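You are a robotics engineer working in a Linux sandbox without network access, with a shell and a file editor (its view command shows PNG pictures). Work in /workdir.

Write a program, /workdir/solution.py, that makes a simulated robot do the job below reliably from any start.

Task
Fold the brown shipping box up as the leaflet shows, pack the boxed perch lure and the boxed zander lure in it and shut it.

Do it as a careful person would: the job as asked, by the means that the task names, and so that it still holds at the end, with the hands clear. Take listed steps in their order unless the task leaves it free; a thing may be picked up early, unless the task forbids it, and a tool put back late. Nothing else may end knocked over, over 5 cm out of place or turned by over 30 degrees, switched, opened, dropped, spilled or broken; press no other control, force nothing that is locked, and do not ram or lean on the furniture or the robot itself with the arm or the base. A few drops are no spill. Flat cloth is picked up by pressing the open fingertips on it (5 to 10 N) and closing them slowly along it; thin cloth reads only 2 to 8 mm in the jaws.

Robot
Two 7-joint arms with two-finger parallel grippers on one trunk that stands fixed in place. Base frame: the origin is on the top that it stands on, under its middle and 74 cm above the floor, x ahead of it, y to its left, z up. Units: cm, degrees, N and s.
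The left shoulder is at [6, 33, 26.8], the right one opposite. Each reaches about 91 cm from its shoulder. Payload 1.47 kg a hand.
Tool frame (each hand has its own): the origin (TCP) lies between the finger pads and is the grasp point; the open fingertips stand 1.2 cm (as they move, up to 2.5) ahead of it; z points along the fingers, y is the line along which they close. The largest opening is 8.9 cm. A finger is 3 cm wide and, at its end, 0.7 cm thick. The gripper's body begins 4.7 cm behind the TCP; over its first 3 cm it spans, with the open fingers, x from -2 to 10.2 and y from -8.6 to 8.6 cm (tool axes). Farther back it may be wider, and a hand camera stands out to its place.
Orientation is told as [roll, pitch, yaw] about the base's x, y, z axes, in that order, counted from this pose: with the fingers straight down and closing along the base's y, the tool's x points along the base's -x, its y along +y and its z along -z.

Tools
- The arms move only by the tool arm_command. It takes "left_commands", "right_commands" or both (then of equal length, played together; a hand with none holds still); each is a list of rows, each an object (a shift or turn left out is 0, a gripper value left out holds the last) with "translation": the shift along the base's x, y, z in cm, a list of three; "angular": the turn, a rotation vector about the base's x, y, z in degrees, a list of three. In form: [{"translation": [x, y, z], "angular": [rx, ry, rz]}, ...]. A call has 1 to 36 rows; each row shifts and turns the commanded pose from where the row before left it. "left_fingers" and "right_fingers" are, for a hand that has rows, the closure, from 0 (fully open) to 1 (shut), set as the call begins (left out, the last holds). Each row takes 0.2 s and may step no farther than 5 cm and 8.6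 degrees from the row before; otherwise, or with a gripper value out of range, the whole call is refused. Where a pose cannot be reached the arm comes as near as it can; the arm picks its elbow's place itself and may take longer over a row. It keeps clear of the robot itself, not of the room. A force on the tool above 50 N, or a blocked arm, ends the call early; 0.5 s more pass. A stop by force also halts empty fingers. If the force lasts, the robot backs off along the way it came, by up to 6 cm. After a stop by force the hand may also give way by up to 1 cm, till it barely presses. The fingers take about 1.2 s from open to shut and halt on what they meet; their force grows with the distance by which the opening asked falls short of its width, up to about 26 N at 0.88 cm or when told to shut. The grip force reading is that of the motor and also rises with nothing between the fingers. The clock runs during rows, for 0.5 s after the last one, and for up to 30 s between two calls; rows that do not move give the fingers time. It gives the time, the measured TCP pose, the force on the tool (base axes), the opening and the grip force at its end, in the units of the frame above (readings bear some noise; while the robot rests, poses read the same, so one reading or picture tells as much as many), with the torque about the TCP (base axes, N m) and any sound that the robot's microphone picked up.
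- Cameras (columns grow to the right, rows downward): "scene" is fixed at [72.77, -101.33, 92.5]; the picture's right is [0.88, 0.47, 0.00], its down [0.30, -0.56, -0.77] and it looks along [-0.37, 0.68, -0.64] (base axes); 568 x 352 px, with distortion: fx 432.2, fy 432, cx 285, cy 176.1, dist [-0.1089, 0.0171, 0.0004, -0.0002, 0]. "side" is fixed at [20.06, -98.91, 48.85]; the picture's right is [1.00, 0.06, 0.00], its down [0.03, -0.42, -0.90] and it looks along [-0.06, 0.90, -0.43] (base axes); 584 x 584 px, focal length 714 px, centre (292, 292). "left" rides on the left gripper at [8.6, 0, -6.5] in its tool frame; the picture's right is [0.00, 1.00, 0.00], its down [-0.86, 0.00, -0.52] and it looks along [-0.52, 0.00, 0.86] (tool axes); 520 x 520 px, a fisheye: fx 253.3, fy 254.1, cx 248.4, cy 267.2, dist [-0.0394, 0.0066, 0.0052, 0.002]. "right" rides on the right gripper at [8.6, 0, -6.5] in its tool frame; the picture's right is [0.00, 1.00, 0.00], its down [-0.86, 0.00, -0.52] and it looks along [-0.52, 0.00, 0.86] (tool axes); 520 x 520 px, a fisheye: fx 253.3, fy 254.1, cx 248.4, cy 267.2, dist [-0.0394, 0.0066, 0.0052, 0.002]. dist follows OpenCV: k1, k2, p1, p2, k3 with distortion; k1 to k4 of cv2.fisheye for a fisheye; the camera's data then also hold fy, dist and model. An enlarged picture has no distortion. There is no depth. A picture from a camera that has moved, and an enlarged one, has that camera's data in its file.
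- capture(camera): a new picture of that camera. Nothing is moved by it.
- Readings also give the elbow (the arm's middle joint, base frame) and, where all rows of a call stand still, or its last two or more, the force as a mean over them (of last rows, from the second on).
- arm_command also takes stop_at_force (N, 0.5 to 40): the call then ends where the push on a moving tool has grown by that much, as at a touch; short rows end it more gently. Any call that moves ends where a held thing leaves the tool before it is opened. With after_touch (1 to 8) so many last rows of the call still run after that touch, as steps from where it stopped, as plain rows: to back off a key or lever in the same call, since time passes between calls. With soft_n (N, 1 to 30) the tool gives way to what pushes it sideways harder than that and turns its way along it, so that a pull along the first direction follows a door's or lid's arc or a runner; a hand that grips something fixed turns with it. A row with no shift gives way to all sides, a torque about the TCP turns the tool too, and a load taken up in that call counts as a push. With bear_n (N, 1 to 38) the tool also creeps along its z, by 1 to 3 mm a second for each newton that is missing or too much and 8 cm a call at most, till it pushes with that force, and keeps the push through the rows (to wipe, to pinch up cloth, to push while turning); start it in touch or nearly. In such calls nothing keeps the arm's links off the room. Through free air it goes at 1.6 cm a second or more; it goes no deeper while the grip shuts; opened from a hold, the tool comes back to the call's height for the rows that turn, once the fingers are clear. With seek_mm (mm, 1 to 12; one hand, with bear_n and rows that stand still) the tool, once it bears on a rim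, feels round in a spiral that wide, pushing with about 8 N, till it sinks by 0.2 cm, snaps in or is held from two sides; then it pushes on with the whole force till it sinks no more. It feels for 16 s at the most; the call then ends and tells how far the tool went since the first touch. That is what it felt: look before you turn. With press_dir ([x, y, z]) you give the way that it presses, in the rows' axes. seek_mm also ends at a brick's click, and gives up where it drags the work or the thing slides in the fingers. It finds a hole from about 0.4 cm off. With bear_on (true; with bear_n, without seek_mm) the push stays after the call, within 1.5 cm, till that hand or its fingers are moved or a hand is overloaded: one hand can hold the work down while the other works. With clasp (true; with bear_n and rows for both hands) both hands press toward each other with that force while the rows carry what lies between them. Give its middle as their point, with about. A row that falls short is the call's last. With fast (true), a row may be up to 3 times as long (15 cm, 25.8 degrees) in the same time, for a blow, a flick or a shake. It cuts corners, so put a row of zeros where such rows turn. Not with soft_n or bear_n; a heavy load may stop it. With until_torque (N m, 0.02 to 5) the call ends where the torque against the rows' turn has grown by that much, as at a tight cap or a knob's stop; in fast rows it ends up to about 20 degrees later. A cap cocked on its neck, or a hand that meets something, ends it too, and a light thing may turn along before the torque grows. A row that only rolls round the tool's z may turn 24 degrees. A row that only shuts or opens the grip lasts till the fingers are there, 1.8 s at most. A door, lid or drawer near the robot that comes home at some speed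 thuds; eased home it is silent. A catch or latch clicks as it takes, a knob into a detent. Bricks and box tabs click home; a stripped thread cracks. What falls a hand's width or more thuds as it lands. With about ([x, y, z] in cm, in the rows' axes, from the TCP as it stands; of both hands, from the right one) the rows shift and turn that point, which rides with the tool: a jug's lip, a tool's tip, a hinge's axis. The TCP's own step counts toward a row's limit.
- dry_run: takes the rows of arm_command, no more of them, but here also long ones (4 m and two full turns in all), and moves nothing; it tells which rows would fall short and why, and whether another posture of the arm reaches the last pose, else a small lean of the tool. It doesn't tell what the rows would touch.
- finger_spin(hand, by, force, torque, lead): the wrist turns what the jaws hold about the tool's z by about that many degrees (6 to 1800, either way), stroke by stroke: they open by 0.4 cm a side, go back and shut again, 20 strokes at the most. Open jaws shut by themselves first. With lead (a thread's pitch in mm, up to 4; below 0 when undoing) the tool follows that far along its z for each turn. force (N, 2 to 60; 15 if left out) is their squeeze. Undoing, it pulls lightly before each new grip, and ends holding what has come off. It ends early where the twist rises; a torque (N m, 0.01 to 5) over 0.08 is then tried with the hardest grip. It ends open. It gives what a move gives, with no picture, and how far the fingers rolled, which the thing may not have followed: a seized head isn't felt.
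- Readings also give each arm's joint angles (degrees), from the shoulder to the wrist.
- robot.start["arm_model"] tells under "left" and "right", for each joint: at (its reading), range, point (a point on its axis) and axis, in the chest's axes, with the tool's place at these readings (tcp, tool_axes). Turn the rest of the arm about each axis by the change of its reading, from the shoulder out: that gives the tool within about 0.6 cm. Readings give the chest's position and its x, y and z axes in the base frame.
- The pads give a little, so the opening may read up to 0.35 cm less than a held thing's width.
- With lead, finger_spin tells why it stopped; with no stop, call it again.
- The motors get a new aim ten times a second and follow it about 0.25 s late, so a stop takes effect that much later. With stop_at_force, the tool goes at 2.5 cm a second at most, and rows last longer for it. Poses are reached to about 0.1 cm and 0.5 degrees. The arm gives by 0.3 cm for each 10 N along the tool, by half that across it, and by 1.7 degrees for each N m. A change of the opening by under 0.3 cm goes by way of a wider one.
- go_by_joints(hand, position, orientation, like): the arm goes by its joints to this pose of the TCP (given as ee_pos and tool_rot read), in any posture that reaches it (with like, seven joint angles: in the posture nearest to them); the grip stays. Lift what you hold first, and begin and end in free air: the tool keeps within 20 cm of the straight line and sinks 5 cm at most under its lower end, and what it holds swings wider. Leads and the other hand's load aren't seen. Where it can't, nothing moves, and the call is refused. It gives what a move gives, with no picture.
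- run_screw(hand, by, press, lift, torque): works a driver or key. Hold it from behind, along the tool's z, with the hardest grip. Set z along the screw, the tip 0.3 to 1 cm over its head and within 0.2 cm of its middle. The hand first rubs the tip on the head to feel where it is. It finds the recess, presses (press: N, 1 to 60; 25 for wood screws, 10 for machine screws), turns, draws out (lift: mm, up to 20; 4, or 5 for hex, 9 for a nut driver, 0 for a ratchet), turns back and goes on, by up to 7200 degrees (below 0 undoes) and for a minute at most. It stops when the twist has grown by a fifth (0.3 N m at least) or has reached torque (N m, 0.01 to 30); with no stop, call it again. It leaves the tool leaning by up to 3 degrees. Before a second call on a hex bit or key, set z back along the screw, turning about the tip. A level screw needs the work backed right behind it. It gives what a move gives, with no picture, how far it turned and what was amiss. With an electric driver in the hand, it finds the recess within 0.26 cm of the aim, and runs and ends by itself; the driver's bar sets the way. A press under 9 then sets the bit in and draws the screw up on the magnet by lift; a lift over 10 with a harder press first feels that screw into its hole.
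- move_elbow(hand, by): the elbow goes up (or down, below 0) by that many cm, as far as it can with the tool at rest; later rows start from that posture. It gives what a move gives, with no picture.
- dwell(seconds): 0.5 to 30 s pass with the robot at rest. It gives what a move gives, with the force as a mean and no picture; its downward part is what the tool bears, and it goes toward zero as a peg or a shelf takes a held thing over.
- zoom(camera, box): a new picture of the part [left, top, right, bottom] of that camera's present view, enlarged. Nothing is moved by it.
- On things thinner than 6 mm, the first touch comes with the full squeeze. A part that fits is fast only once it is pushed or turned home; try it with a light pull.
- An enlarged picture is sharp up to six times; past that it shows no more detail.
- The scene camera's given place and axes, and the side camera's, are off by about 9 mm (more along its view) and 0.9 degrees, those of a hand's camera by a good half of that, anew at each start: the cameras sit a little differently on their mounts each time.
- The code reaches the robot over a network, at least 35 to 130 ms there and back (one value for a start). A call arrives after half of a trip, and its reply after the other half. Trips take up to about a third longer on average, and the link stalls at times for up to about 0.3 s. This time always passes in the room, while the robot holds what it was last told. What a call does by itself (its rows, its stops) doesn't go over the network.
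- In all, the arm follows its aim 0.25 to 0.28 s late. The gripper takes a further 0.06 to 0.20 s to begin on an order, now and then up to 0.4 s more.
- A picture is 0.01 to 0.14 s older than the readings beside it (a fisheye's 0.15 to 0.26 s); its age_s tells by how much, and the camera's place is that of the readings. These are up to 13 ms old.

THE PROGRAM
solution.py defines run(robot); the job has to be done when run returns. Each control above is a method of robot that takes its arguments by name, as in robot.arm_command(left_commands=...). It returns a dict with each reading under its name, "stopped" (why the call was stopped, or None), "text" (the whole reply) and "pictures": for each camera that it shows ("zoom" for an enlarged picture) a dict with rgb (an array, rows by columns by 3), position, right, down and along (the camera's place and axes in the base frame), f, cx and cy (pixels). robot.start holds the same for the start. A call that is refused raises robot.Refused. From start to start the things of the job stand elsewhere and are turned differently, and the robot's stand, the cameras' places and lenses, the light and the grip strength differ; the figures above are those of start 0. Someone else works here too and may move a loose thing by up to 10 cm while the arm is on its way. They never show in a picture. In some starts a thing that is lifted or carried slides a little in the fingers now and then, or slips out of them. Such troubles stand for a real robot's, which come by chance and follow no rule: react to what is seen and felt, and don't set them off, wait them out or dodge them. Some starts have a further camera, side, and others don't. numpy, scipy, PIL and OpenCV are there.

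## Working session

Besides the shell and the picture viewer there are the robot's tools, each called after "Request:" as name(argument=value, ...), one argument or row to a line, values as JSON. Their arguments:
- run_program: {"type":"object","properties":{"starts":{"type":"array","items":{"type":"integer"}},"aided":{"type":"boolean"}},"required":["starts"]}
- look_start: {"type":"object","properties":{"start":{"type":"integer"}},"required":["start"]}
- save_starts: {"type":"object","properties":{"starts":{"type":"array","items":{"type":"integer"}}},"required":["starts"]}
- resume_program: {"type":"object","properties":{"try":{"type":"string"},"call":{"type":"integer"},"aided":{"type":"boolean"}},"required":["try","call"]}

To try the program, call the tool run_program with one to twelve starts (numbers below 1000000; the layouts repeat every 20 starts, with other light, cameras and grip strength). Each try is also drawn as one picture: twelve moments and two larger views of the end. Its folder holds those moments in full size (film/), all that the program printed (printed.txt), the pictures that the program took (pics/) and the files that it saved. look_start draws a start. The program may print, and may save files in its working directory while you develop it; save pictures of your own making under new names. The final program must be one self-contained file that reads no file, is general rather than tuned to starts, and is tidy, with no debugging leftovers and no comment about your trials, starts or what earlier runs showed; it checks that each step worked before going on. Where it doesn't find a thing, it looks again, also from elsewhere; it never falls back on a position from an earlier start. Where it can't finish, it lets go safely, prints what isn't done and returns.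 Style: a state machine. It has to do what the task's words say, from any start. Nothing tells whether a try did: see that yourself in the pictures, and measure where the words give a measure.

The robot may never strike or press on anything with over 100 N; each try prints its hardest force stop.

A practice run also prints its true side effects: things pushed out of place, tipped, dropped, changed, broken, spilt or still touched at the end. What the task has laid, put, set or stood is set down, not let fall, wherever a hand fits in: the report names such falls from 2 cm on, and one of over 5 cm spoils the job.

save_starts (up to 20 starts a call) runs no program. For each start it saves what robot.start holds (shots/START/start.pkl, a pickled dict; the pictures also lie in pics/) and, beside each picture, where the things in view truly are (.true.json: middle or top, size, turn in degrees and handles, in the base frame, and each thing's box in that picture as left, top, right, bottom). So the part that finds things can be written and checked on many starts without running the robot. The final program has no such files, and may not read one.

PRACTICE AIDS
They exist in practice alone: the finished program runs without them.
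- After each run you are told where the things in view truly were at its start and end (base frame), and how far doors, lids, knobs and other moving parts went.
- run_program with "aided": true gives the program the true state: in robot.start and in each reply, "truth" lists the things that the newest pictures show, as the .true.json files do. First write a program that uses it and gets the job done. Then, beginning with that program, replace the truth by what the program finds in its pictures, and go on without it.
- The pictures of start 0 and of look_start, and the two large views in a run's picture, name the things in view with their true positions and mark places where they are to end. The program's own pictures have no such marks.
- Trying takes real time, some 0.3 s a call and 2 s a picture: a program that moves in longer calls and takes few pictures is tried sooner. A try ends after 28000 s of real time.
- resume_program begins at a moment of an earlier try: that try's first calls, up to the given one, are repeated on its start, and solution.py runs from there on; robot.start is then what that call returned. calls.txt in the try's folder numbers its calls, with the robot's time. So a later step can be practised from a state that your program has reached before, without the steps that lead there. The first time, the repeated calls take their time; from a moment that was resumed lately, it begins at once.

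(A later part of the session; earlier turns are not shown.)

```bash
cd /workdir; cat dev/src/h_*.py
```

```text
# ---------------------------------------------------------------- planning

# The room that a plan leaves, in cm: the least that is reckoned with, what a flipped wrist counts as, and what is liked.
ENOUGH, FLIPPED, ROOMY = 0.7, 1.2, 1.25


class Rehearsal:
    """A crew that only notes the poses that a recipe goes through and the spots that need the table under them."""

    def __init__(self, thing):
        self.thing, self.moments, self.spots = thing, [], []

    def angle(self, panel):
        return self.thing.angles.get(panel, 0)

    def begin(self, *poses, opening=0, helper_opening=0):
        self.moments, self.openings = [np.array(poses)], (opening, helper_opening if len(poses) > 1 else WIDEST)

    def move(self, ways, **_):
        self.moments += side_by_side([ways.get(role, [pose]) for role, pose in zip((WORKER, HELPER), self.moments[-1])])

    def work(self, *poses, opening=None, **options):
        return self.move({WORKER: poses}, opening=None if opening is None else {WORKER: opening}, **options)

    def lower(self, role, pose):
        if self.move({role: [pose]}, step=1, stop_at_force=6):
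            raise Setback('a hand met something on its way down')

    def hold(self, pose, force):
        self.lower(HELPER, backed(pose, 0.9))
        self.land(HELPER, pose, force)
        self.stands_on(pose)

    def land(self, role, pose, force):
        self.move({role: [pose]})

    def pinch(self, pose, thinnest, thickest):
        self.work(pose, opening=0, rest=4)

    def let_up(self, pose):
        self.move({HELPER: [backed(pose)]})

    def stands_on(self, pose):
        self.spots.append(position(backed(pose, -tip_ahead(0))))

    def wait(self, seconds):
        pass

    def push(self, direction):
        return np.inf

    def resisted(self, direction, force):
        return False

    def clicked(self):
        return True

    def shortfall(self):
        return np.zeros(3)

    yielded = shortfall


def rehearse(recipe, thing):
    rehearsal = Rehearsal(thing)
    recipe(rehearsal)
    rehearsal.moments = thinned(filled_in(rehearsal.moments * (1 + (len(rehearsal.moments) == 1)), 2, 6), 2, 6)
    return rehearsal


@dataclass
class Plan:
    """A recipe with its hands (worker first) and, for each, the posture, pose and opening to begin with."""
    recipe: object
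    hands: tuple
    joints: tuple
    poses: tuple
    openings: tuple
    ways: np.ndarray
    score: float


class Planner:
    """Finds hands and postures for a recipe, and places where the box leaves room for the next steps."""
    STYLES = vec((0, 1), (18, 1), (36, 1), (12, -1), (36, -1))

    def __init__(self, hands, room):
        self.hands, self.room = hands, room
        self.posts = np.minimum(stand_distance(MAP), stand_distance(MAP + 10 * Z))
        self.failed, self.shunned = [], {hand: np.zeros((0, 7)) for hand in SIDE}
        self.places, self.known = None, {}

    def lay_grid(self, yaw):
        """The places that the box may be brought to; what is found out about them is kept."""
        self.places, self.known = block(range(3, 46, 3), range(-27, 28, 3), yaw + np.arange(0, 360, 10)), {}

    def shun(self, hand, joints):
        """Notes a posture from which the robot would not follow a plan."""
        self.shunned[hand] = np.vstack([self.shunned[hand], joints])

    def arm_room(self, hand, joints, picking=False):
        balls = arm_balls(hand, joints)
        rooms = [joint_room(joints), own_room(balls), self.room.clearance(balls, picking)]
        if picking:
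            rooms.append(stand_distance(apply(tool_pose(hand, joints), OPEN_KNUCKLES)).min(-1) - 1.5)
        return np.min(rooms, 0), balls

    def support(self, poses, spots):
        return (-on_map(self.room.off_table, apply(poses, vec(*spots))) - 2).min(-1) if spots else np.full(poses.shape[:-2], 9.)

    def parking(self, hand):
        """Postures out of the way, with the camera on the middle of the table."""
        poses = np.array([finger(vec(x, y * SIDE[hand], z), unit(vec(ahead, SIDE[hand], 0)))
                          for x, y, z, ahead in ((36, 29, 26, 0.5), (36, 33, 33, -1), (44, 32, 33, 0.5), (30, 33, 52, 0.5), (35, 22, 36, 2))])
        joints = np.concatenate([joints_for(hand, poses, swivel, 1) for swivel in (15, 40)])
        return joints[self.arm_room(hand, joints)[0] > 0]

    def plans(self, recipe, thing, workers=tuple(SIDE), needed=0., loaded=None):
        """All plans for a recipe with the thing where it lies; `loaded` gives a worker's postures before or after, with a lure."""
        rehearsal = rehearse(recipe, thing)
        ways = (thing.pose @ rehearsal.moments).swapaxes(0, 1)
        for worker in workers if self.support(thing.pose, rehearsal.spots) >= needed else ():
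            hands = (worker, OTHER[worker])
            second = self.tracks(hands[1], ways[1] if len(ways) > 1 else None, False, needed)
            first = self.tracks(worker, ways[0], thing.shape is CARD, needed, loaded and loaded[worker]) if second else []
            for (joints, balls, merit), (others, other_balls, other_merit) in itertools.product(first, second):
                room = mutual_room(balls, other_balls, len(ways) > 1).min()
                if room > needed:
                    poses = (ways[0, 0], ways[1, 0] if len(ways) > 1 else tool_pose(hands[1], others))
                    yield Plan(recipe, hands, (joints, others), poses, rehearsal.openings, ways, min(room, 3) + merit + other_merit)

    def cast(self, recipes, *terms, **named_terms):
        """The best plan for any of the recipes, or None; the first recipe with a good one is taken."""
        plans = []
        for recipe in recipes:
            plans += self.plans(recipe, *terms, **named_terms)
            if any(plan.score > 5 for plan in plans):
                break
        return max(plans, key=lambda plan: plan.score, default=None)

    def plan(self, step, box, needed=0.):
        return self.cast(step.recipes, box, step.hands, needed) if self.suits(step, box, box.place) else None

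    def straight_pick(self, step, lure, box):
        """A plan to pick a lure up such that the hand can go on to set it into the box."""
        loaded = {hand: [plan.joints[0] for recipe in step.recipes for plan in self.plans(recipe, box, [hand], 0.4)] for hand in SIDE}
        return self.cast(either_way(pick_case, grip=GRIPS[0]), lure, [hand for hand in SIDE if loaded[hand]], 0.8, loaded)

    def free_spots(self, lure, box):
        """The lure at places on the bare table, first those that have room round them and are near the box."""
        places = block(range(14, 50, 4), range(-48, 49, 4), range(0, 180, 45))
        outline = apply(placed(places), block((-8, -4, 0, 4, 8), (-7, 0, 7), [0]))
        others = [signed_distance(box.footprint()), self.room.low, self.room.tall - 4, self.room.walls, self.posts - 2, -self.room.off_table + 3]
        room = on_map(np.min(others, 0), outline).min(1)
        cost = length((places - box.place)[:, :2]) + length((places - lure.place)[:, :2]) / 2 - 4 * np.minimum(room, 4)
        return [replace(lure, place=places[n], level=0) for n in np.argsort(cost) if room[n] > 0.5]

    def tracks(self, hand, way, picking, needed, loaded=None):
        """The first postures from which a hand gets through a way (or stands by), each with its balls along it and a merit."""
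        joints = self.parking(hand) if way is None else postures(hand, way[0])
        joints = joints[(self.arm_room(hand, joints)[0] > needed) & (length(joints[:, None] - self.shunned[hand]) > 12).all(1)]
        if loaded and len(joints):
            joints = joints[stays_level(hand, joints, loaded)]
        if not len(joints):
            return []
        joints = joints[:, None] if way is None else follow(hand, joints, way)
        room, balls = self.arm_room(hand, joints, picking)
        room, first = np.minimum(room, wrist_room(joints)).min(1), joints[:, 0]
        room = np.minimum(room, np.where(first[:, 5] > 0, 3, FLIPPED))
        merit = room - (first[:, 5] < 0) - length(first - self.hands.joints(hand)) / 200
        return list(zip(first[room > needed], balls[room > needed], merit[room > needed]))

    def sweep(self, hand, way, poses):
        """Roughly, for each style of posture and each pose of the box: the room that an arm has on a way, and its balls."""
        style, pose = np.indices((len(self.STYLES), len(poses))).reshape(2, -1)
        room, live = np.where(self.STYLES[style, 1] > 0, 3, FLIPPED), np.arange(len(pose))
        balls, before = np.zeros((len(pose), len(way), len(BALLS), 3), np.float32), np.full((len(pose), 7), np.nan)
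        for n, tool in enumerate(way):
            if n and np.allclose(tool, way[n - 1]):
                balls[live, n] = balls[live, n - 1]
                continue
            joints = joints_for(hand, poses[pose[live]] @ tool, *self.STYLES[style[live]].T)
            steady = ~(np.abs(joints - before[live]) > 90).any(1)
            before[live], room[live] = joints, np.min([room[live], joint_room(joints) * steady, wrist_room(joints)], 0)
            live = live[room[live] > ENOUGH]
            own, balls[live, n] = self.arm_room(hand, before[live])
            room[live] = np.minimum(room[live], own)
            live = live[room[live] > ENOUGH]
        return room.reshape(len(self.STYLES), -1), balls.reshape(len(self.STYLES), len(poses), *balls.shape[1:])

    def estimate(self, name, recipes, box, numbers, workers=tuple(SIDE)):
        """Roughly, the room (up to 3 cm) that the best of the recipes leaves with the box at these places of the grid."""
        known = self.known.setdefault((name, *workers), np.full(len(self.places), np.nan))
        new = numbers[np.isnan(known[numbers])]
        best, poses = np.full(len(new), ENOUGH), placed(self.places[new])
        for recipe, worker in itertools.product(recipes if len(new) else [], workers):
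            rehearsal = rehearse(recipe, box)
            ways = thinned(rehearsal.moments, 7, 25).swapaxes(0, 1)
            room, live, balls = self.support(poses, rehearsal.spots)[None], np.arange(len(new)), None
            for hand, way in list(zip((worker, OTHER[worker]), ways))[::-1]:
                hopeful = (room.max(0) > best[live]) & (best[live] < 2)
                room, live, others = room[:, hopeful], live[hopeful], None if balls is None else balls[:, hopeful]
                if not len(live):
                    break
                own, balls = self.sweep(hand, way, poses[live])
                room = np.minimum(room[:, None], own)
                if others is not None:
                    a, b, n = np.nonzero(room > best[live])
                    room[a, b, n] = np.minimum(room[a, b, n], mutual_room(others[a, n], balls[b, n], True).min(-1))
                room = room.max(0)
            best[live] = np.maximum(best[live], room.max(0))
        known[new] = best * (best > ENOUGH)
        return known[numbers]

    def box_room(self, box, places):
        """How clear the box is of everything at each place, and how far its flat parts reach under the robot's feet."""
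        local, poses = box.shape.surface(box.angles, 3.5)[0], placed(places)
        points, now = apply(poses, local), apply(box.pose, local)
        posts = on_map(self.posts, points)
        room = np.minimum(on_map(np.minimum(self.room.tall, self.room.low), points) - 1.5, np.where(local[:, 2] > 1, posts - 2, 9))
        room = np.minimum(room, on_map(self.room.walls, points) - min(on_map(self.room.walls, now).min(), 2)).min(1)
        return np.minimum(room, self.support(poses, [(0, 7, 0), (-3, -2, 0), (3, -2, 0)]) - 1), np.maximum(0.5 - posts.min(1), 0)

    def suits(self, step, box, places):
        """Whether at each place the panels that the step raises are free of the robot's feet, and it has not failed there twice."""
        before, after = (BLANK.surface(angles, 3.5)[0] for angles in (box.angles, {**box.angles, **step.leaves}))
        raised = np.concatenate([before, after])[np.tile(length(after - before) > 1, 2)]
        free = on_map(self.posts, apply(placed(places), raised)).min(-1, initial=9) > 1
        near = [(length((places - place)[..., :2]) < 4) & (np.abs(wrap((places - place)[..., 2])) < 15)
                for name, place in self.failed if name == step.name]
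        return free & (np.sum(near, 0) < 2)

    def gains(self, stages, box, numbers, needed):
        """For these places of the grid, how many of the next steps seem to fit there, with a little extra for spare room."""
        gain, live = np.zeros(len(numbers)), np.arange(len(numbers))
        for stage in stages:
            rooms = np.zeros((len(stage), len(live)))
            for room, step in zip(rooms, stage):
                suited = self.suits(step, box, self.places[numbers[live]])
                room[suited] = self.estimate(step.name, step.recipes, box, numbers[live[suited]], step.hands)
            gain[live] += ((rooms > needed) * (0.55 + 0.15 * rooms)).sum(0)
            live = live[(rooms > needed).all(0)]
            box = box.changed(**{panel: angle for step in stage for panel, angle in step.leaves.items()})
            if not len(live):
                break
        return gain

    def relocation(self, stages, box, needed):
        """A plan that takes the box toward a place with room for the next steps, where it leaves it and whether that is the goal."""
        grips = {panel: [finger(vec(x, y, 3.1), way * along) for way in (1, -1)] for panel, x, y, along in
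                 (('inner wall', 0, -6.3, X), ('right side', 9.4, 0, Y), ('left side', -9.4, 0, Y)) if 75 < box.angles.get(panel, 0) < 105}
        if not grips and np.abs(wrap(self.places[:, 2] - box.place[2])).min() > 2:
            self.lay_grid(box.place[2])
        places = self.places
        start = np.argmin(length(wrap(places - box.place)))
        room, under = self.box_room(box, places)
        passable = room > min(room[start], 0) - 0.3
        if grips:
            passable[passable] = np.max([self.estimate(panel, [partial(stand_by, pose=grip) for grip in poses], box, np.flatnonzero(passable))
                                         for panel, poses in grips.items()], 0) > 0
        else:
            passable &= places[:, 2] == places[start, 2]
        toll = 1 + np.maximum(3 - room, 0) ** 2 / 2 + under
        passable[start] = True
        costs, _ = cheapest_ways(places, np.where(passable, toll, np.inf), start)
        goals = np.flatnonzero(np.isfinite(costs) & (room > 0) & (length(wrap(places - box.place)) > 1))
        gains = self.gains(stages, box, goals, needed + 0.3)
        for goal in goals[np.argsort(0.006 * costs[goals] + 0.3 * under[goals] - gains - 100 * (gains > 0))][:min(40, (gains > 0).sum())]:
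            if not any(self.plan(step, box.changed(places[goal]), max(needed, 0.5)) for step in stages[0]):
                continue
            for _ in range(4):
                costs, before = cheapest_ways(places, np.where(passable, toll, np.inf), start)
                if not np.isfinite(costs[goal]):
                    break
                way = [goal]
                while way[0] != start and before[way[0]] != start:
                    way.insert(0, before[way[0]])
                for count in sorted({math.ceil(min(len(way), 99 if grips else 4) * share) for share in (1, 0.8, 0.6, 0.45, 0.3, 0.15)})[::-1]:
                    plan = self.cast(self.shoves(box, places[way[:count]], grips), box)
                    if plan:
                        return plan, places[way[count - 1]], count == len(way)
                passable[way[0]] = way[0] == start
        return None

    @staticmethod
    def shoves(box, places, grips):
        """The recipes that take the box through these places."""
        way = np.linalg.inv(box.pose) @ placed(places)
        if grips:
            return [partial(slide_box, grip=grip, way=way) for poses in grips.values() for grip in poses]
        offset = position(way[-1])
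        return [partial(drag_blank, press=finger(vec(x, y, 0.3) - offset * (1 / DRAG_SHARE - 1) / 2, out), offset=offset)
                for x, y in ((0, 0), (0, 10), (0, -10), (9, 0), (-9, 0), (0, 19)) for out in (X, Y, -X, -Y)]


def cheapest_ways(places, toll, start):
    """Dijkstra's search over a grid of places that wraps round in yaw; a toll per place weighs the way through it."""
    shape = [len(np.unique(axis)) for axis in places.T]
    numbers = np.pad(np.arange(len(places)).reshape(shape), ((1, 1), (1, 1), (0, 0)), mode='edge')
    here = np.arange(len(places))
    pairs = np.unique(np.concatenate([np.column_stack([here, np.roll(numbers, step, (0, 1, 2))[1:-1, 1:-1].ravel()])
                                      for step in itertools.product((-1, 0, 1), repeat=3)]), axis=0)
    a, b = pairs[np.isfinite(toll[pairs]).all(1) & (pairs[:, 0] != pairs[:, 1])].T
    weights = length(wrap(places[a] - places[b]) * (1, 1, 0.2)) * (toll[a] + toll[b]) / 2
    return dijkstra(sparse.csr_matrix((weights, (a, b)), (len(places),) * 2), indices=start, return_predecessors=True)
```

```bash
cd /workdir; cat dev/src/i_*.py; cat dev/hook.py
```

```text
# ---------------------------------------------------------------- the job

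class Crew(Rehearsal):
    """Plays a recipe with the robot's hands."""

    def __init__(self, job, plan, thing):
        super().__init__(thing)
        self.job, self.hands = job, job.hands
        self.hand = dict(zip((WORKER, HELPER), plan.hands))
        self.asked = self.held_at = None

    def begin(self, *poses, **openings):
        self.move({role: [pose] for role, pose in zip(self.hand, poses)}, step=1.5)

    def move(self, ways, opening=None, **options):
        self.asked = next(iter(ways.values()))[-1]
        return self.hands.move({self.hand[role]: self.thing.pose @ np.array(way) for role, way in ways.items()},
                               opening={self.hand[role]: width for role, width in (opening or {}).items()}, **options)

    def hold(self, pose, force):
        super().hold(pose, force)
        self.job.confirm(self.thing, self.hand[WORKER])
        self.held_at = position(self.hands.pose(self.hand[HELPER]))

    def land(self, role, pose, force):
        self.move({role: [backed(pose, -0.6)]}, step=0.15, stop_at_force=2)
        self.bear(role, force, rest=7, bear_on=True)
        if self.hands.force(self.hand[role])[2] < force / 2:
            raise Setback('the finger found nothing to bear on')

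    def bear(self, role, force, **options):
        hand = self.hand[role]
        self.hands.move({hand: [self.hands.aim[hand]]}, bear_n=force, press_dir=[0, 0, -1], **options)

    def pinch(self, pose, thinnest, thickest):
        super().pinch(pose, thinnest, thickest)
        if not thinnest < self.hands.opening(self.hand[WORKER]) < thickest:
            raise Setback('the jaws did not close on what they should')

    def let_up(self, pose):
        self.bear(HELPER, 5, rest=4)
        super().let_up(pose)

    def wait(self, seconds):
        self.hands.wait(seconds)

    def push(self, direction):
        return self.hands.force(self.hand[WORKER]) @ self.thing.pose[:3, :3] @ direction

    def resisted(self, direction, force):
        return self.push(direction) > force

    def clicked(self):
        return 'click' in self.hands.heard

    def yielded(self):
        """How far the holding hand has given way."""
        return (position(self.hands.pose(self.hand[HELPER])) - self.held_at) @ self.thing.pose[:3, :3]

    def shortfall(self):
        return position(np.linalg.inv(self.thing.pose) @ self.hands.aim[self.hand[WORKER]]) - position(self.asked)


TABLE = Thing('table', BOARD, np.zeros(3))
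SURVEY = [((33, 19, 29), (1, 0, 0), 0), ((30, 15, 29), (-0.9, -0.44, 0), -28)]


class Job:
    """The state machine: each state is a method that returns the next one."""

    def __init__(self, robot):
        self.hands = Hands(robot)
        self.room = Room(self.hands)
        self.eyes = Eyes(self.hands)
        self.planner = Planner(self.hands, self.room)
        self.stages, self.step, self.plan = stages(), None, None
        self.box, self.board, self.arrived = None, None, False
        self.lures, self.packed = {}, set()
        self.seen, self.carrier, self.grip, self.postures = False, None, None, {}
        self.tries, self.looks = Counter(), 0

    def run(self):
        state = self.survey
        while state:
            try:
                state = state()
            except Setback as setback:
                print(f'Setback: {setback}.')
                for hand in setback.hands:
                    self.planner.shun(hand, self.postures[hand])
                state = self.recover
            except Stuck as reason:
                print(f'Cannot go on: {reason}.')
                state = self.finish

    def count(self, what, limit):
        self.tries[what] += 1
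        if self.tries[what] > limit:
            raise Stuck(f'too many tries to {what}')

    def is_done(self, step):
        if step.lure:
            return step.lure in self.packed
        return step.sound in self.hands.heard and all(low <= self.box.angles.get(panel, 0) <= high
                                                      for panel, (low, high) in step.limits.items())

    def left_to_do(self):
        stages = [[step for step in stage if not (self.box and self.is_done(step))] for stage in self.stages]
        return [stage for stage in stages if stage]

    # ------------------------------------------------------------ states

    def survey(self):
        """Looks the table over with both hands and finds the blank, the board, the leaflet and the table's edge."""
        self.count('survey the table', 3)
        pictures = []
        for point, out, lean in SURVEY:
            left, right = (finger(vec(*point) * (1, side, 1), unit(vec(*out) * (1, side, 1)), lean) for side in (1, -1))
            self.approach(self.planner.cast([partial(stand_by, pose=left, helper=right)], TABLE, ['left']))
            pictures += self.eyes.look()
        box = self.eyes.calibrate(pictures)
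        board = box and self.eyes.best(self.eyes.search(Thing('box', BOARD), pictures, ~box.footprint(1)), pictures, 0)
        if not board:
            raise Setback('the blank and the board were not both found')
        self.box, self.board = box, board
        for name in ('perch', 'zander'):
            guess = Thing(name, CARD, board.place, BOARD_TOP)
            self.lures[name] = self.eyes.find(guess, pictures) or guess
        chart(self.room, self.eyes, pictures, self.box, self.board)
        self.planner.lay_grid(self.box.place[2])
        return self.choose

    def choose(self):
        """Picks the next step that can be done with the box where it is."""
        stages = self.left_to_do()
        if not stages:
            return self.finish
        self.step = stages[0][0]
        if self.carrier:
            self.plan = self.carrying(self.step.recipes, self.box) if self.grip == GRIPS[0] else None
            return self.put if self.plan else self.set_aside
        if self.step.lure and not self.seen:
            return self.find_lure
        if self.step.lure and self.planner.straight_pick(self.step, self.lures[self.step.lure], self.box):
            return self.pick
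        for needed in (0.4 if self.arrived else ROOMY, 0):
            options = [(self.planner.plan(step, self.box, needed), step) for step in stages[0]]
            self.plan, self.step = max(options, key=lambda option: option[0].score if option[0] else -np.inf)
            if self.plan:
                self.arrived = False
                return self.pick if self.step.lure else self.fold
            relocation = self.planner.relocation(stages, self.box, ROOMY * bool(needed))
            if relocation:
                return partial(self.relocate, *relocation)
        raise Stuck('there is no place for the box where the arms can do the next step')

    def relocate(self, plan, place, last):
        self.count('move the box', 30)
        self.step = None
        plan.recipe(self.prepare(plan, self.box))
        self.box.place, self.arrived = place, last
        return self.examine

    def fold(self):
        self.count(self.step.name, 7)
        self.plan.recipe(self.prepare(self.plan, self.box))
        self.box.angles.update(self.step.leaves)
        return self.examine

    def examine(self):
        """Finds the box again and measures the panels of the step just tried."""
        pictures = self.eyes.look()
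        box, states = self.eyes.find(self.box, pictures), self.step and self.step.states
        if box is None and states:
            box = self.eyes.find(self.eyes.measure(self.box, pictures, states)[0], pictures)
        if box is None:
            return self.look_again
        self.box = box
        if states:
            self.box, lead = self.eyes.measure(box, pictures, states)
            if self.looks < 2 and lead < (3 if self.is_done(self.step) else 8):
                self.box = box
                return self.look_again
            self.report(self.step)
        self.step, self.looks = None, 0
        return self.choose

    def look_again(self):
        self.looks += 1
        if self.looks > 8:
            raise Stuck('the box is nowhere to be seen')
        self.view(self.box)
        return self.examine

    def find_lure(self):
        """Looks where the lure was last, from one side after another, and then round the box and the board."""
        name = self.step.lure
        self.count(f'find the {name} lure', 20)
        self.view((self.lures[name], self.lures[name], self.box, self.board)[self.looks % 4])
        self.looks += 1
        return self.check_lure

    def check_lure(self):
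        """Tells whether the lure lies in the box and, if it does not, how it can be picked up."""
        pictures, last = self.eyes.look(), replace(self.lures[self.step.lure], behind=self.box)
        guesses = [last, *(last.changed(thing.place) for thing in (self.box, self.board) if self.looks > 2)]
        lure = next(filter(None, (self.eyes.find(guess, pictures) for guess in guesses)), None)
        if lure is None:
            return self.find_lure
        lure.level = BOARD_TOP if BOARD.covers(0, apply(np.linalg.inv(self.board.pose), position(lure.pose)[None]))[0] else 0.35
        self.lures[lure.name], self.looks = lure, 0
        inside = (np.abs(apply(np.linalg.inv(self.box.pose) @ lure.pose, CARD.outlines[0])[:, :2]) < (9.6, 7)).all()
        self.room.low = signed_distance(self.board.footprint() | lure.footprint(1) & ~inside)
        if inside:
            self.packed.add(lure.name)
            self.report(self.step)
            return self.choose
        picks = {hand: self.planner.cast(either_way(pick_case, grip=GRIPS[0]), lure, [hand], ROOMY) for hand in SIDE}
        self.step.hands, self.seen = [hand for hand in SIDE if picks[hand]] or SIDE, True
        return self.choose

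    def pick(self):
        """Picks the lure up, if need be with a grip that serves only to bring it into better reach."""
        self.count(self.step.name, 10)
        lure = self.lures[self.step.lure]
        awkward = (self.planner.cast(either_way(pick_case, grip=grip), lure, needed=needed) for needed in (0.8, 0) for grip in GRIPS)
        plan = self.planner.straight_pick(self.step, lure, self.box) or next(filter(None, awkward), None)
        if plan is None:
            raise Stuck(f'no hand reaches the {lure.name} lure')
        crew = self.prepare(plan, lure)
        self.carrier, self.grip = plan.hands[0], plan.recipe.keywords['grip']
        plan.recipe(crew)
        return self.choose

    def put(self):
        """Looks how far the lure has slid in the fingers, and sets it down in the box."""
        crew = self.prepare(self.plan, self.box)
        held = self.held()
        seen = self.eyes.fit(held, self.eyes.look(self.carrier), reaches=(2.5, 1.5, 0.7, 0.4))
        slid = (position(seen.pose) - position(held.pose)) @ self.box.pose[:3, 0]
        if abs(slid) > 2.8:
            return self.set_aside
        self.plan.recipe(crew, slid=np.clip(slid, -1.2, 1.2))
        self.let_go()
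        return self.check_lure

    def set_aside(self, anywhere=False):
        """Sets the lure down on the table, at a spot from where it can go straight into the box."""
        lure = self.lures[self.step.lure]
        for spot in [*self.planner.free_spots(lure, self.box)[:150:2], lure]:
            plan = self.carrying(either_way(put_case, grip=self.grip), spot)
            if plan and (anywhere or spot is lure or self.planner.straight_pick(self.step, spot, self.box)):
                self.approach(plan)
                plan.recipe(Crew(self, plan, spot))
                self.let_go()
                return self.check_lure
        raise Stuck(f'there is no place to set the {lure.name} lure down')

    def recover(self):
        """Lifts the hands, notes whether a lure is still held and looks at the box anew."""
        self.count('recover', 30)
        self.hands.wait(0.5)
        if self.carrier and abs(self.hands.opening(self.carrier) - CASE[1]) > 0.4:
            self.let_go()
        self.seen = False
        self.withdraw()
        return self.examine if self.box else self.survey

    def finish(self):
        try:
            if self.carrier:
                self.step = self.left_to_do()[0][0]
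                self.set_aside(anywhere=True)
            self.withdraw()
        except (Setback, Stuck) as setback:
            print(f'The hands could not be cleared: {setback}.')
        left = [step.name for stage in self.left_to_do() for step in stage]
        print(f'Not done: {"; ".join(left)}.' if left else 'The box is folded, packed and shut.')

    # ------------------------------------------------------------ what the states share

    def report(self, step):
        print(f'{"Done" if self.is_done(step) else "Not done yet"}: {step.name}.')
        if not self.is_done(step):
            self.planner.failed.append((step.name, self.box.place))

    def carrying(self, recipes, thing):
        return self.planner.cast(recipes, thing, [self.carrier], loaded={self.carrier: [self.hands.joints(self.carrier)]})

    def held(self):
        """The lure where it would be if it sat in the fingers as gripped."""
        pose = self.hands.pose(self.carrier) @ np.linalg.inv(case_grip(1, self.grip))
        yaw = math.degrees(math.atan2(pose[1, 0], pose[0, 0]))
        return Thing(self.left_to_do()[0][0].lure, CARD, vec(*pose[:2, 3], yaw), pose[2, 3])

    def let_go(self):
        """Notes that the lure has left the hand, under which it is to be looked for."""
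        lure = self.held()
        self.lures[lure.name] = replace(lure, level=0.35)
        self.carrier, self.seen = None, False

    def withdraw(self):
        for hand in SIDE:
            pose = self.hands.aim[hand] = self.hands.pose(hand)
            if hand != self.carrier and 0.15 < self.hands.opening(hand) < CASE[1] + 0.4:
                self.hands.open({hand: self.hands.opening(hand) + 2})
            for _ in range(8 * (pose[2, 3] < 16)):
                with suppress(OutOfReach):
                    self.hands.move({hand: [shift((17 - pose[2, 3]) * Z) @ pose]}, step=1.2)
                    break

    def view(self, thing):
        """Brings a hand's camera over a thing, each time from another side."""
        self.tries['views'] += 1
        workers = [hand for hand in SIDE if hand != self.carrier]
        for offsets, turned in itertools.product(((2, -5), (9, -13)), (0, 45, -45, 90)):
            outs = [turn(Z, 70 * self.tries['views'] + turned + side)[:3, 0] for side in (0, 180)]
            recipes = [partial(stand_by, pose=finger(offset * out + 20 * Z, out)) for offset in offsets for out in outs]
            plan = self.planner.cast(recipes, thing, workers, 0.5)
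            if plan:
                return self.approach(plan)
        raise Setback('no hand can be brought to look there')

    def confirm(self, thing, *cameras):
        """Takes a last look before a thing is touched."""
        pictures = self.eyes.look(*cameras)
        found = self.eyes.find(thing, pictures)
        if found is None and cameras and self.eyes.quality(thing, pictures)[1] < 25:
            return
        if found is None:
            raise Setback(f'the {thing.name} is not to be seen')
        change = wrap(found.place - thing.place)
        distance = length(change * (1, 1, 0.3))
        thing.place = thing.place + change * (0.6 if distance < 0.6 else 1)
        if distance > 2:
            raise Setback(f'the {thing.name} has moved')

    def prepare(self, plan, thing):
        """Brings the hands to where a plan begins, checks that it can be played and gives the crew to play it."""
        self.approach(plan)
        self.hands.check_reach(dict(zip(plan.hands, plan.ways)))
        self.confirm(thing)
        return Crew(self, plan, thing)

    def approach(self, plan):
        """Takes both hands to where a plan begins, one after the other, parking them first if they are in each other's way."""
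        if plan is None:
            raise Setback('the arms cannot reach there')
        self.postures = dict(zip(plan.hands, plan.joints))
        widths = {hand: width for hand, width in zip(plan.hands, plan.openings) if hand != self.carrier}
        goals = [(hand, joints, pose) for hand, joints, pose in zip(plan.hands, plan.joints, plan.poses)]
        parks = [(hand, joints, None) for hand in SIDE if hand != self.carrier for joints in self.planner.parking(hand)[::2]]
        detours = [[]] + [[park] for park in parks] + [[a, b] for a, b in itertools.permutations(parks, 2) if a[0] != b[0]]
        for detour, order in itertools.product(detours, (goals, goals[::-1])):
            at, legs = {hand: self.hands.joints(hand) for hand in SIDE}, []
            for n, (hand, joints, pose) in enumerate(detour + order):
                clearance = partial(self.clearance, hand, at[OTHER[hand]])
                if np.abs(joints - at[hand]).max() < 1.5:
                    continue
                if n <= len(detour) and mutual_room(arm_balls(hand, joints), arm_balls(OTHER[hand], at[OTHER[hand]]), False) < 0:
                    break
                waypoints = hand == self.carrier and route(at[hand], joints, partial(clearance, gently=True)) or route(at[hand], joints, clearance)
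                if waypoints is None:
                    break
                legs.append((hand, waypoints, pose))
                at[hand] = joints
            else:
                self.hands.open({hand: min(width, self.hands.opening(hand)) for hand, width in widths.items()})
                for leg in legs:
                    travel(self.hands, *leg)
                return self.hands.open(widths)
        raise Setback('no free way was found for the arms')

    def clearance(self, hand, other_joints, joints, gently=False):
        """How clear an arm on its way is of the room, the table, the other arm and the box.

        A lure that is carried `gently` stays low, level and over the table.
        """
        room, balls = self.planner.arm_room(hand, joints)
        low, radius, tool = balls[..., WRIST_AND_HAND, :], RADIUS[WRIST_AND_HAND], tool_pose(hand, joints)
        if hand == self.carrier:
            low = np.concatenate([low, apply(tool, vec((5.5, 0, 2), (-5.5, 0, 2)))], -2)
            radius = np.r_[radius, 2, 2]
        gaps = low[..., 2] - 3.5
        if self.box:
            gaps = np.minimum(gaps, cKDTree(apply(self.box.pose, BLANK.surface(self.box.angles)[0])).query(low)[0] - 1)
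        rooms = [room, (gaps - radius).min(-1), mutual_room(balls, arm_balls(OTHER[hand], other_joints), False)]
        if gently:
            rooms += [20 - tool[..., 2, 3], 20 * (-0.93 - tool[..., 2, 2] - self.grip[1] / 250), -3 - on_map(self.room.off_table, position(tool))]
        return np.stack(rooms, -1)


def run(robot):
    Job(robot).run()
import pickle, time, os
np.set_printoptions(precision=1, suppress=True, linewidth=200)
CHEAT = False
NAMES = {'lid flap': 'flap', 'right lid wing': 'right wing', 'left lid wing': 'left wing'}
def short(n): return n if n in ('lid', 'flap') else ''.join(w[0] for w in n.split())
class Spy:
    def __init__(s, robot):
        s.r, s.start, s.Refused, s.truth, s.n, s.job, s.clock = robot, robot.start, robot.Refused, {}, 0, None, 0
        s.log = open('log.txt', 'w'); s.note(robot.start); s.last = robot.start; s.looks = 0; s.frame = np.eye(4)
    def note(s, r):
        s.clock = r.get('clock', s.clock)
        for t in r.get('truth') or []:
            n = t['name'].replace('brown shipping box ', ''); s.truth[NAMES.get(n, n)] = t
    def say(s, *a): print(f'{s.n:3d} {s.clock:5.0f}', *a, file=s.log, flush=True)
    def angles(s): return {n: t['now'] for n, t in s.truth.items() if 'now' in t}
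    def place(s, n='brown shipping box'): t = s.truth[n]; return vec(*t['centre'][:2], t['yaw'])
    def __getattr__(s, tool):
        def call(**k):
            before = s.last
            try: r = getattr(s.r, tool)(**k)
            except s.Refused as e: s.n += 1; s.say(tool, 'REFUSED', e, *[f'{a}={np.round(v, 1).tolist()}' for a, v in k.items() if a in ('position', 'orientation', 'like')]); s.refused = k; raise
            s.n += 1; s.note(r)
            if tool in ('arm_command', 'go_by_joints', 'dwell'):
                hs = [h for h in SIDE if h + '_commands' in k or k.get('hand') == h or tool == 'dwell']; out = ''
                frame = np.linalg.inv(s.frame); s.last = r
                for h in SIDE:
                    F = frame[:3, :3] @ vec(*r[h + '_force']); pose = shift(vec(*r[h + '_ee_pos']))
                    pose[:3, :3] = Rotation.from_euler('xyz', r[h + '_tool_rot'], degrees=True).as_matrix(); o = float(np.clip(r[h + '_opening'], 0, 8.9))
                    tip = position(frame @ backed(pose @ FINGERS_DOWN, -tip_ahead(o)))
                    if h in hs and tool != 'dwell' or length(F) > 2.5: out += f' {h[0]}{"*" * (h in hs)} tip{tip} F{F} o{o:.1f}'
                    if tool == 'arm_command' and h in hs:
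                        q0, q1 = vec(*before[h + '_joint angles']), vec(*r[h + '_joint angles']); way = [tool_pose(h, q0)]
                        for row in k[h + '_commands']: way.append(moved(way[-1], vec(*row['translation']), vec(*row.get('angular', [0, 0, 0]))))
                        if r['stopped']: way = [way[0], tool_pose(h, q1)]
                        dev = np.abs(follow(h, q0[None], way[::3] + way[-1:])[0, -1] - q1).max()
                        if dev > 6: out += f' DEV{dev:.0f} q{np.round(q1).astype(int)} mutual{ball_gaps(arm_balls(h, q0), arm_balls(OTHER[h], vec(*r[OTHER[h] + "_joint angles"])), slice(0, 12)).min():.1f}'
                    if tool == 'go_by_joints' and h in hs: out += f' q{np.round(r[h + "_joint angles"]).astype(int)} dq{np.abs(vec(*r[h + "_joint angles"]) - k["like"]).max():.0f}'
                extra = [l for l in r['text'].split('\n') if not l.startswith(('left_', 'right_', 'chest', 'clock', 'truth')) and len(l) < 400 and l.strip()]
                s.say(tool[:3], *[f'{a}={k[a]}' for a in ('stop_at_force', 'bear_n') if a in k], out, r.get('heard') or '', *[e[:150] for e in extra[:4] if 'allow a turn' not in e] * (bool(r['stopped']) and 'as was asked' not in r['stopped'] or 'reach' in r['text']), '(touch)' * ('as was asked' in str(r['stopped'])))
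            if tool == 'dry_run' and 'fall short' in r['text']: s.say('dry_run', r['text'][:500])
            return r
        return call
def watched(robot):
    spy = Spy(robot); job = spy.job = Job(spy); look, measure, prepare, find = job.eyes.look, job.eyes.measure, job.prepare, job.eyes.find
    def state():
        lures = ' '.join(f'{n[0]}{np.round(spy.truth[k]["centre"], 1).tolist()}{spy.truth[k]["yaw"]:.0f}' for n in ('perch', 'zander') if (k := f'boxed {n} lure') in spy.truth and job.step and job.step.lure)
        return f'{spy.place()} ' + ' '.join(f'{short(n)}={a:.0f}' for n, a in sorted(spy.angles().items()) if abs(a) > 1.5) + ' ' + lures if 'brown shipping box' in spy.truth else ''
    def my_look(*cameras):
        P = look(*cameras); spy.looks += 1
        shots = [(p.hand, {k: (cv2.imencode('.png', np.asarray(v))[1] if k == 'rgb' else v) for k, v in p.shot.items()}) for p in P]
        pickle.dump(dict(shots=shots, reading={k: v for k, v in job.hands.reading.items() if k != 'pictures'}, truth=dict(spy.truth), errors=dict(job.eyes.errors), colour=job.eyes.table_colour,
                         box=job.box and (job.box.place, dict(job.box.angles)), step=job.step and job.step.name, call=spy.n, carrier=job.carrier), open(f'look{spy.looks:03d}.pkl', 'wb'))
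        spy.say(f'look{spy.looks}', state()); return P
    def my_measure(thing, P, states):
        got, lead = measure(thing, P, states); true = spy.angles(); off = max(abs(got.angles[n] - true.get(n, got.angles[n])) for n in states[0])
        line = 'measure ' + ' '.join(f'{short(n)} {got.angles[n]:.0f}/{true.get(n, np.nan):.0f}' for n in states[0]) + f' lead {lead:.0f}' + ' OFF' * bool(off > 8); spy.say(line)
        if off > 8: print('   ', line)
        return got, lead
    def my_find(thing, P):
        got = find(thing, P); n = 'brown shipping box' if thing.shape is BLANK else f'boxed {thing.name} lure'
        if n not in spy.truth: spy.say('find', thing.name, got and got.place, 'no truth'); return got
        true = replace(thing, place=spy.place(n), level=0 if thing.shape is BLANK else spy.truth[n]['centre'][2] - 1)
        if got is None: spy.say('LOST', thing.name, 'true quality %.2f %d' % job.eyes.quality(true, P)); bad = True
        else:
            e = wrap(got.place - true.place); e[2] = e[2] if thing.shape is BLANK else (e[2] + 90) % 180 - 90; bad = length(e[:2]) > .6 or abs(e[2]) > 3
            spy.say('track', thing.name, 'moved', wrap(got.place - thing.place), 'error', e, f'{got.level - true.level:.1f}', 'quality %.2f %d' % job.eyes.quality(got, P), 'BIG' * bool(length(e[:2]) > .4 or abs(e[2]) > 1.6))
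        if CHEAT and bad and thing.shape is CARD:
            spy.say('CHEATED'); true.place[2] = thing.place[2] + (true.place[2] - thing.place[2] + 90) % 180 - 90; return true
        return got
    def my_prepare(plan, thing):
        if plan:
            f = getattr(plan.recipe, 'func', plan.recipe).__name__
            rank = [i for i, r in enumerate(job.step.recipes) if r is plan.recipe] if job.step else ''
            line = f'PLAY {f} {job.step.name if job.step else ""} {rank} {plan.hands[0]} {"".join("!" if j[5] < 0 else "." for j in plan.joints)} at {thing.place} score {plan.score:.1f} cpu {time.process_time():.0f}'
            spy.say(line); spy.frame = thing.pose
        return prepare(plan, thing)
    job.eyes.look, job.eyes.measure, job.prepare, job.eyes.find = my_look, my_measure, my_prepare, my_find
    if spy.clock > 5:
        search = job.eyes.search
        for c in ('left', 'right', 'scene'): job.hands.call('capture', camera=c)
        job.withdraw()
        def my_search(thing, *a): return search(thing.changed(**spy.angles()) if thing.shape is BLANK and job.box is None else thing, *a)
        job.eyes.search = my_search; job.hands.heard = 'click' * (spy.angles().get('wall top', 0) > 79)
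        job.packed = {n for n in ('perch', 'zander') if f'boxed {n} lure' in spy.truth and length(spy.place(f'boxed {n} lure')[:2] - spy.place()[:2]) < 6}
    global print
    plain = print
    def print(*a, **k):
        if 'file' in k: return plain(*a, **k)
        if not str(a[0]).startswith('Done'): plain(spy.n, str(a[0])[:130], *a[1:])
        if str(a[0]).startswith(('Setback', 'Not', 'Cannot', 'The')): spy.say(*a)
    return spy, job
LIMIT = 8
def ADJUST(job): pass
def run(robot):
    spy, job = watched(robot); count = job.count; ADJUST(job)
    def limited(what, limit):
        if job.tries['recover'] + len(job.planner.failed) >= LIMIT: raise Stuck('dev limit')
        count(what, limit)
    job.count = limited
    try: job.run(); job.eyes.look()
    except Exception:
        import traceback; spy.say(traceback.format_exc()); print('CRASH', traceback.format_exc()[-500:])
```

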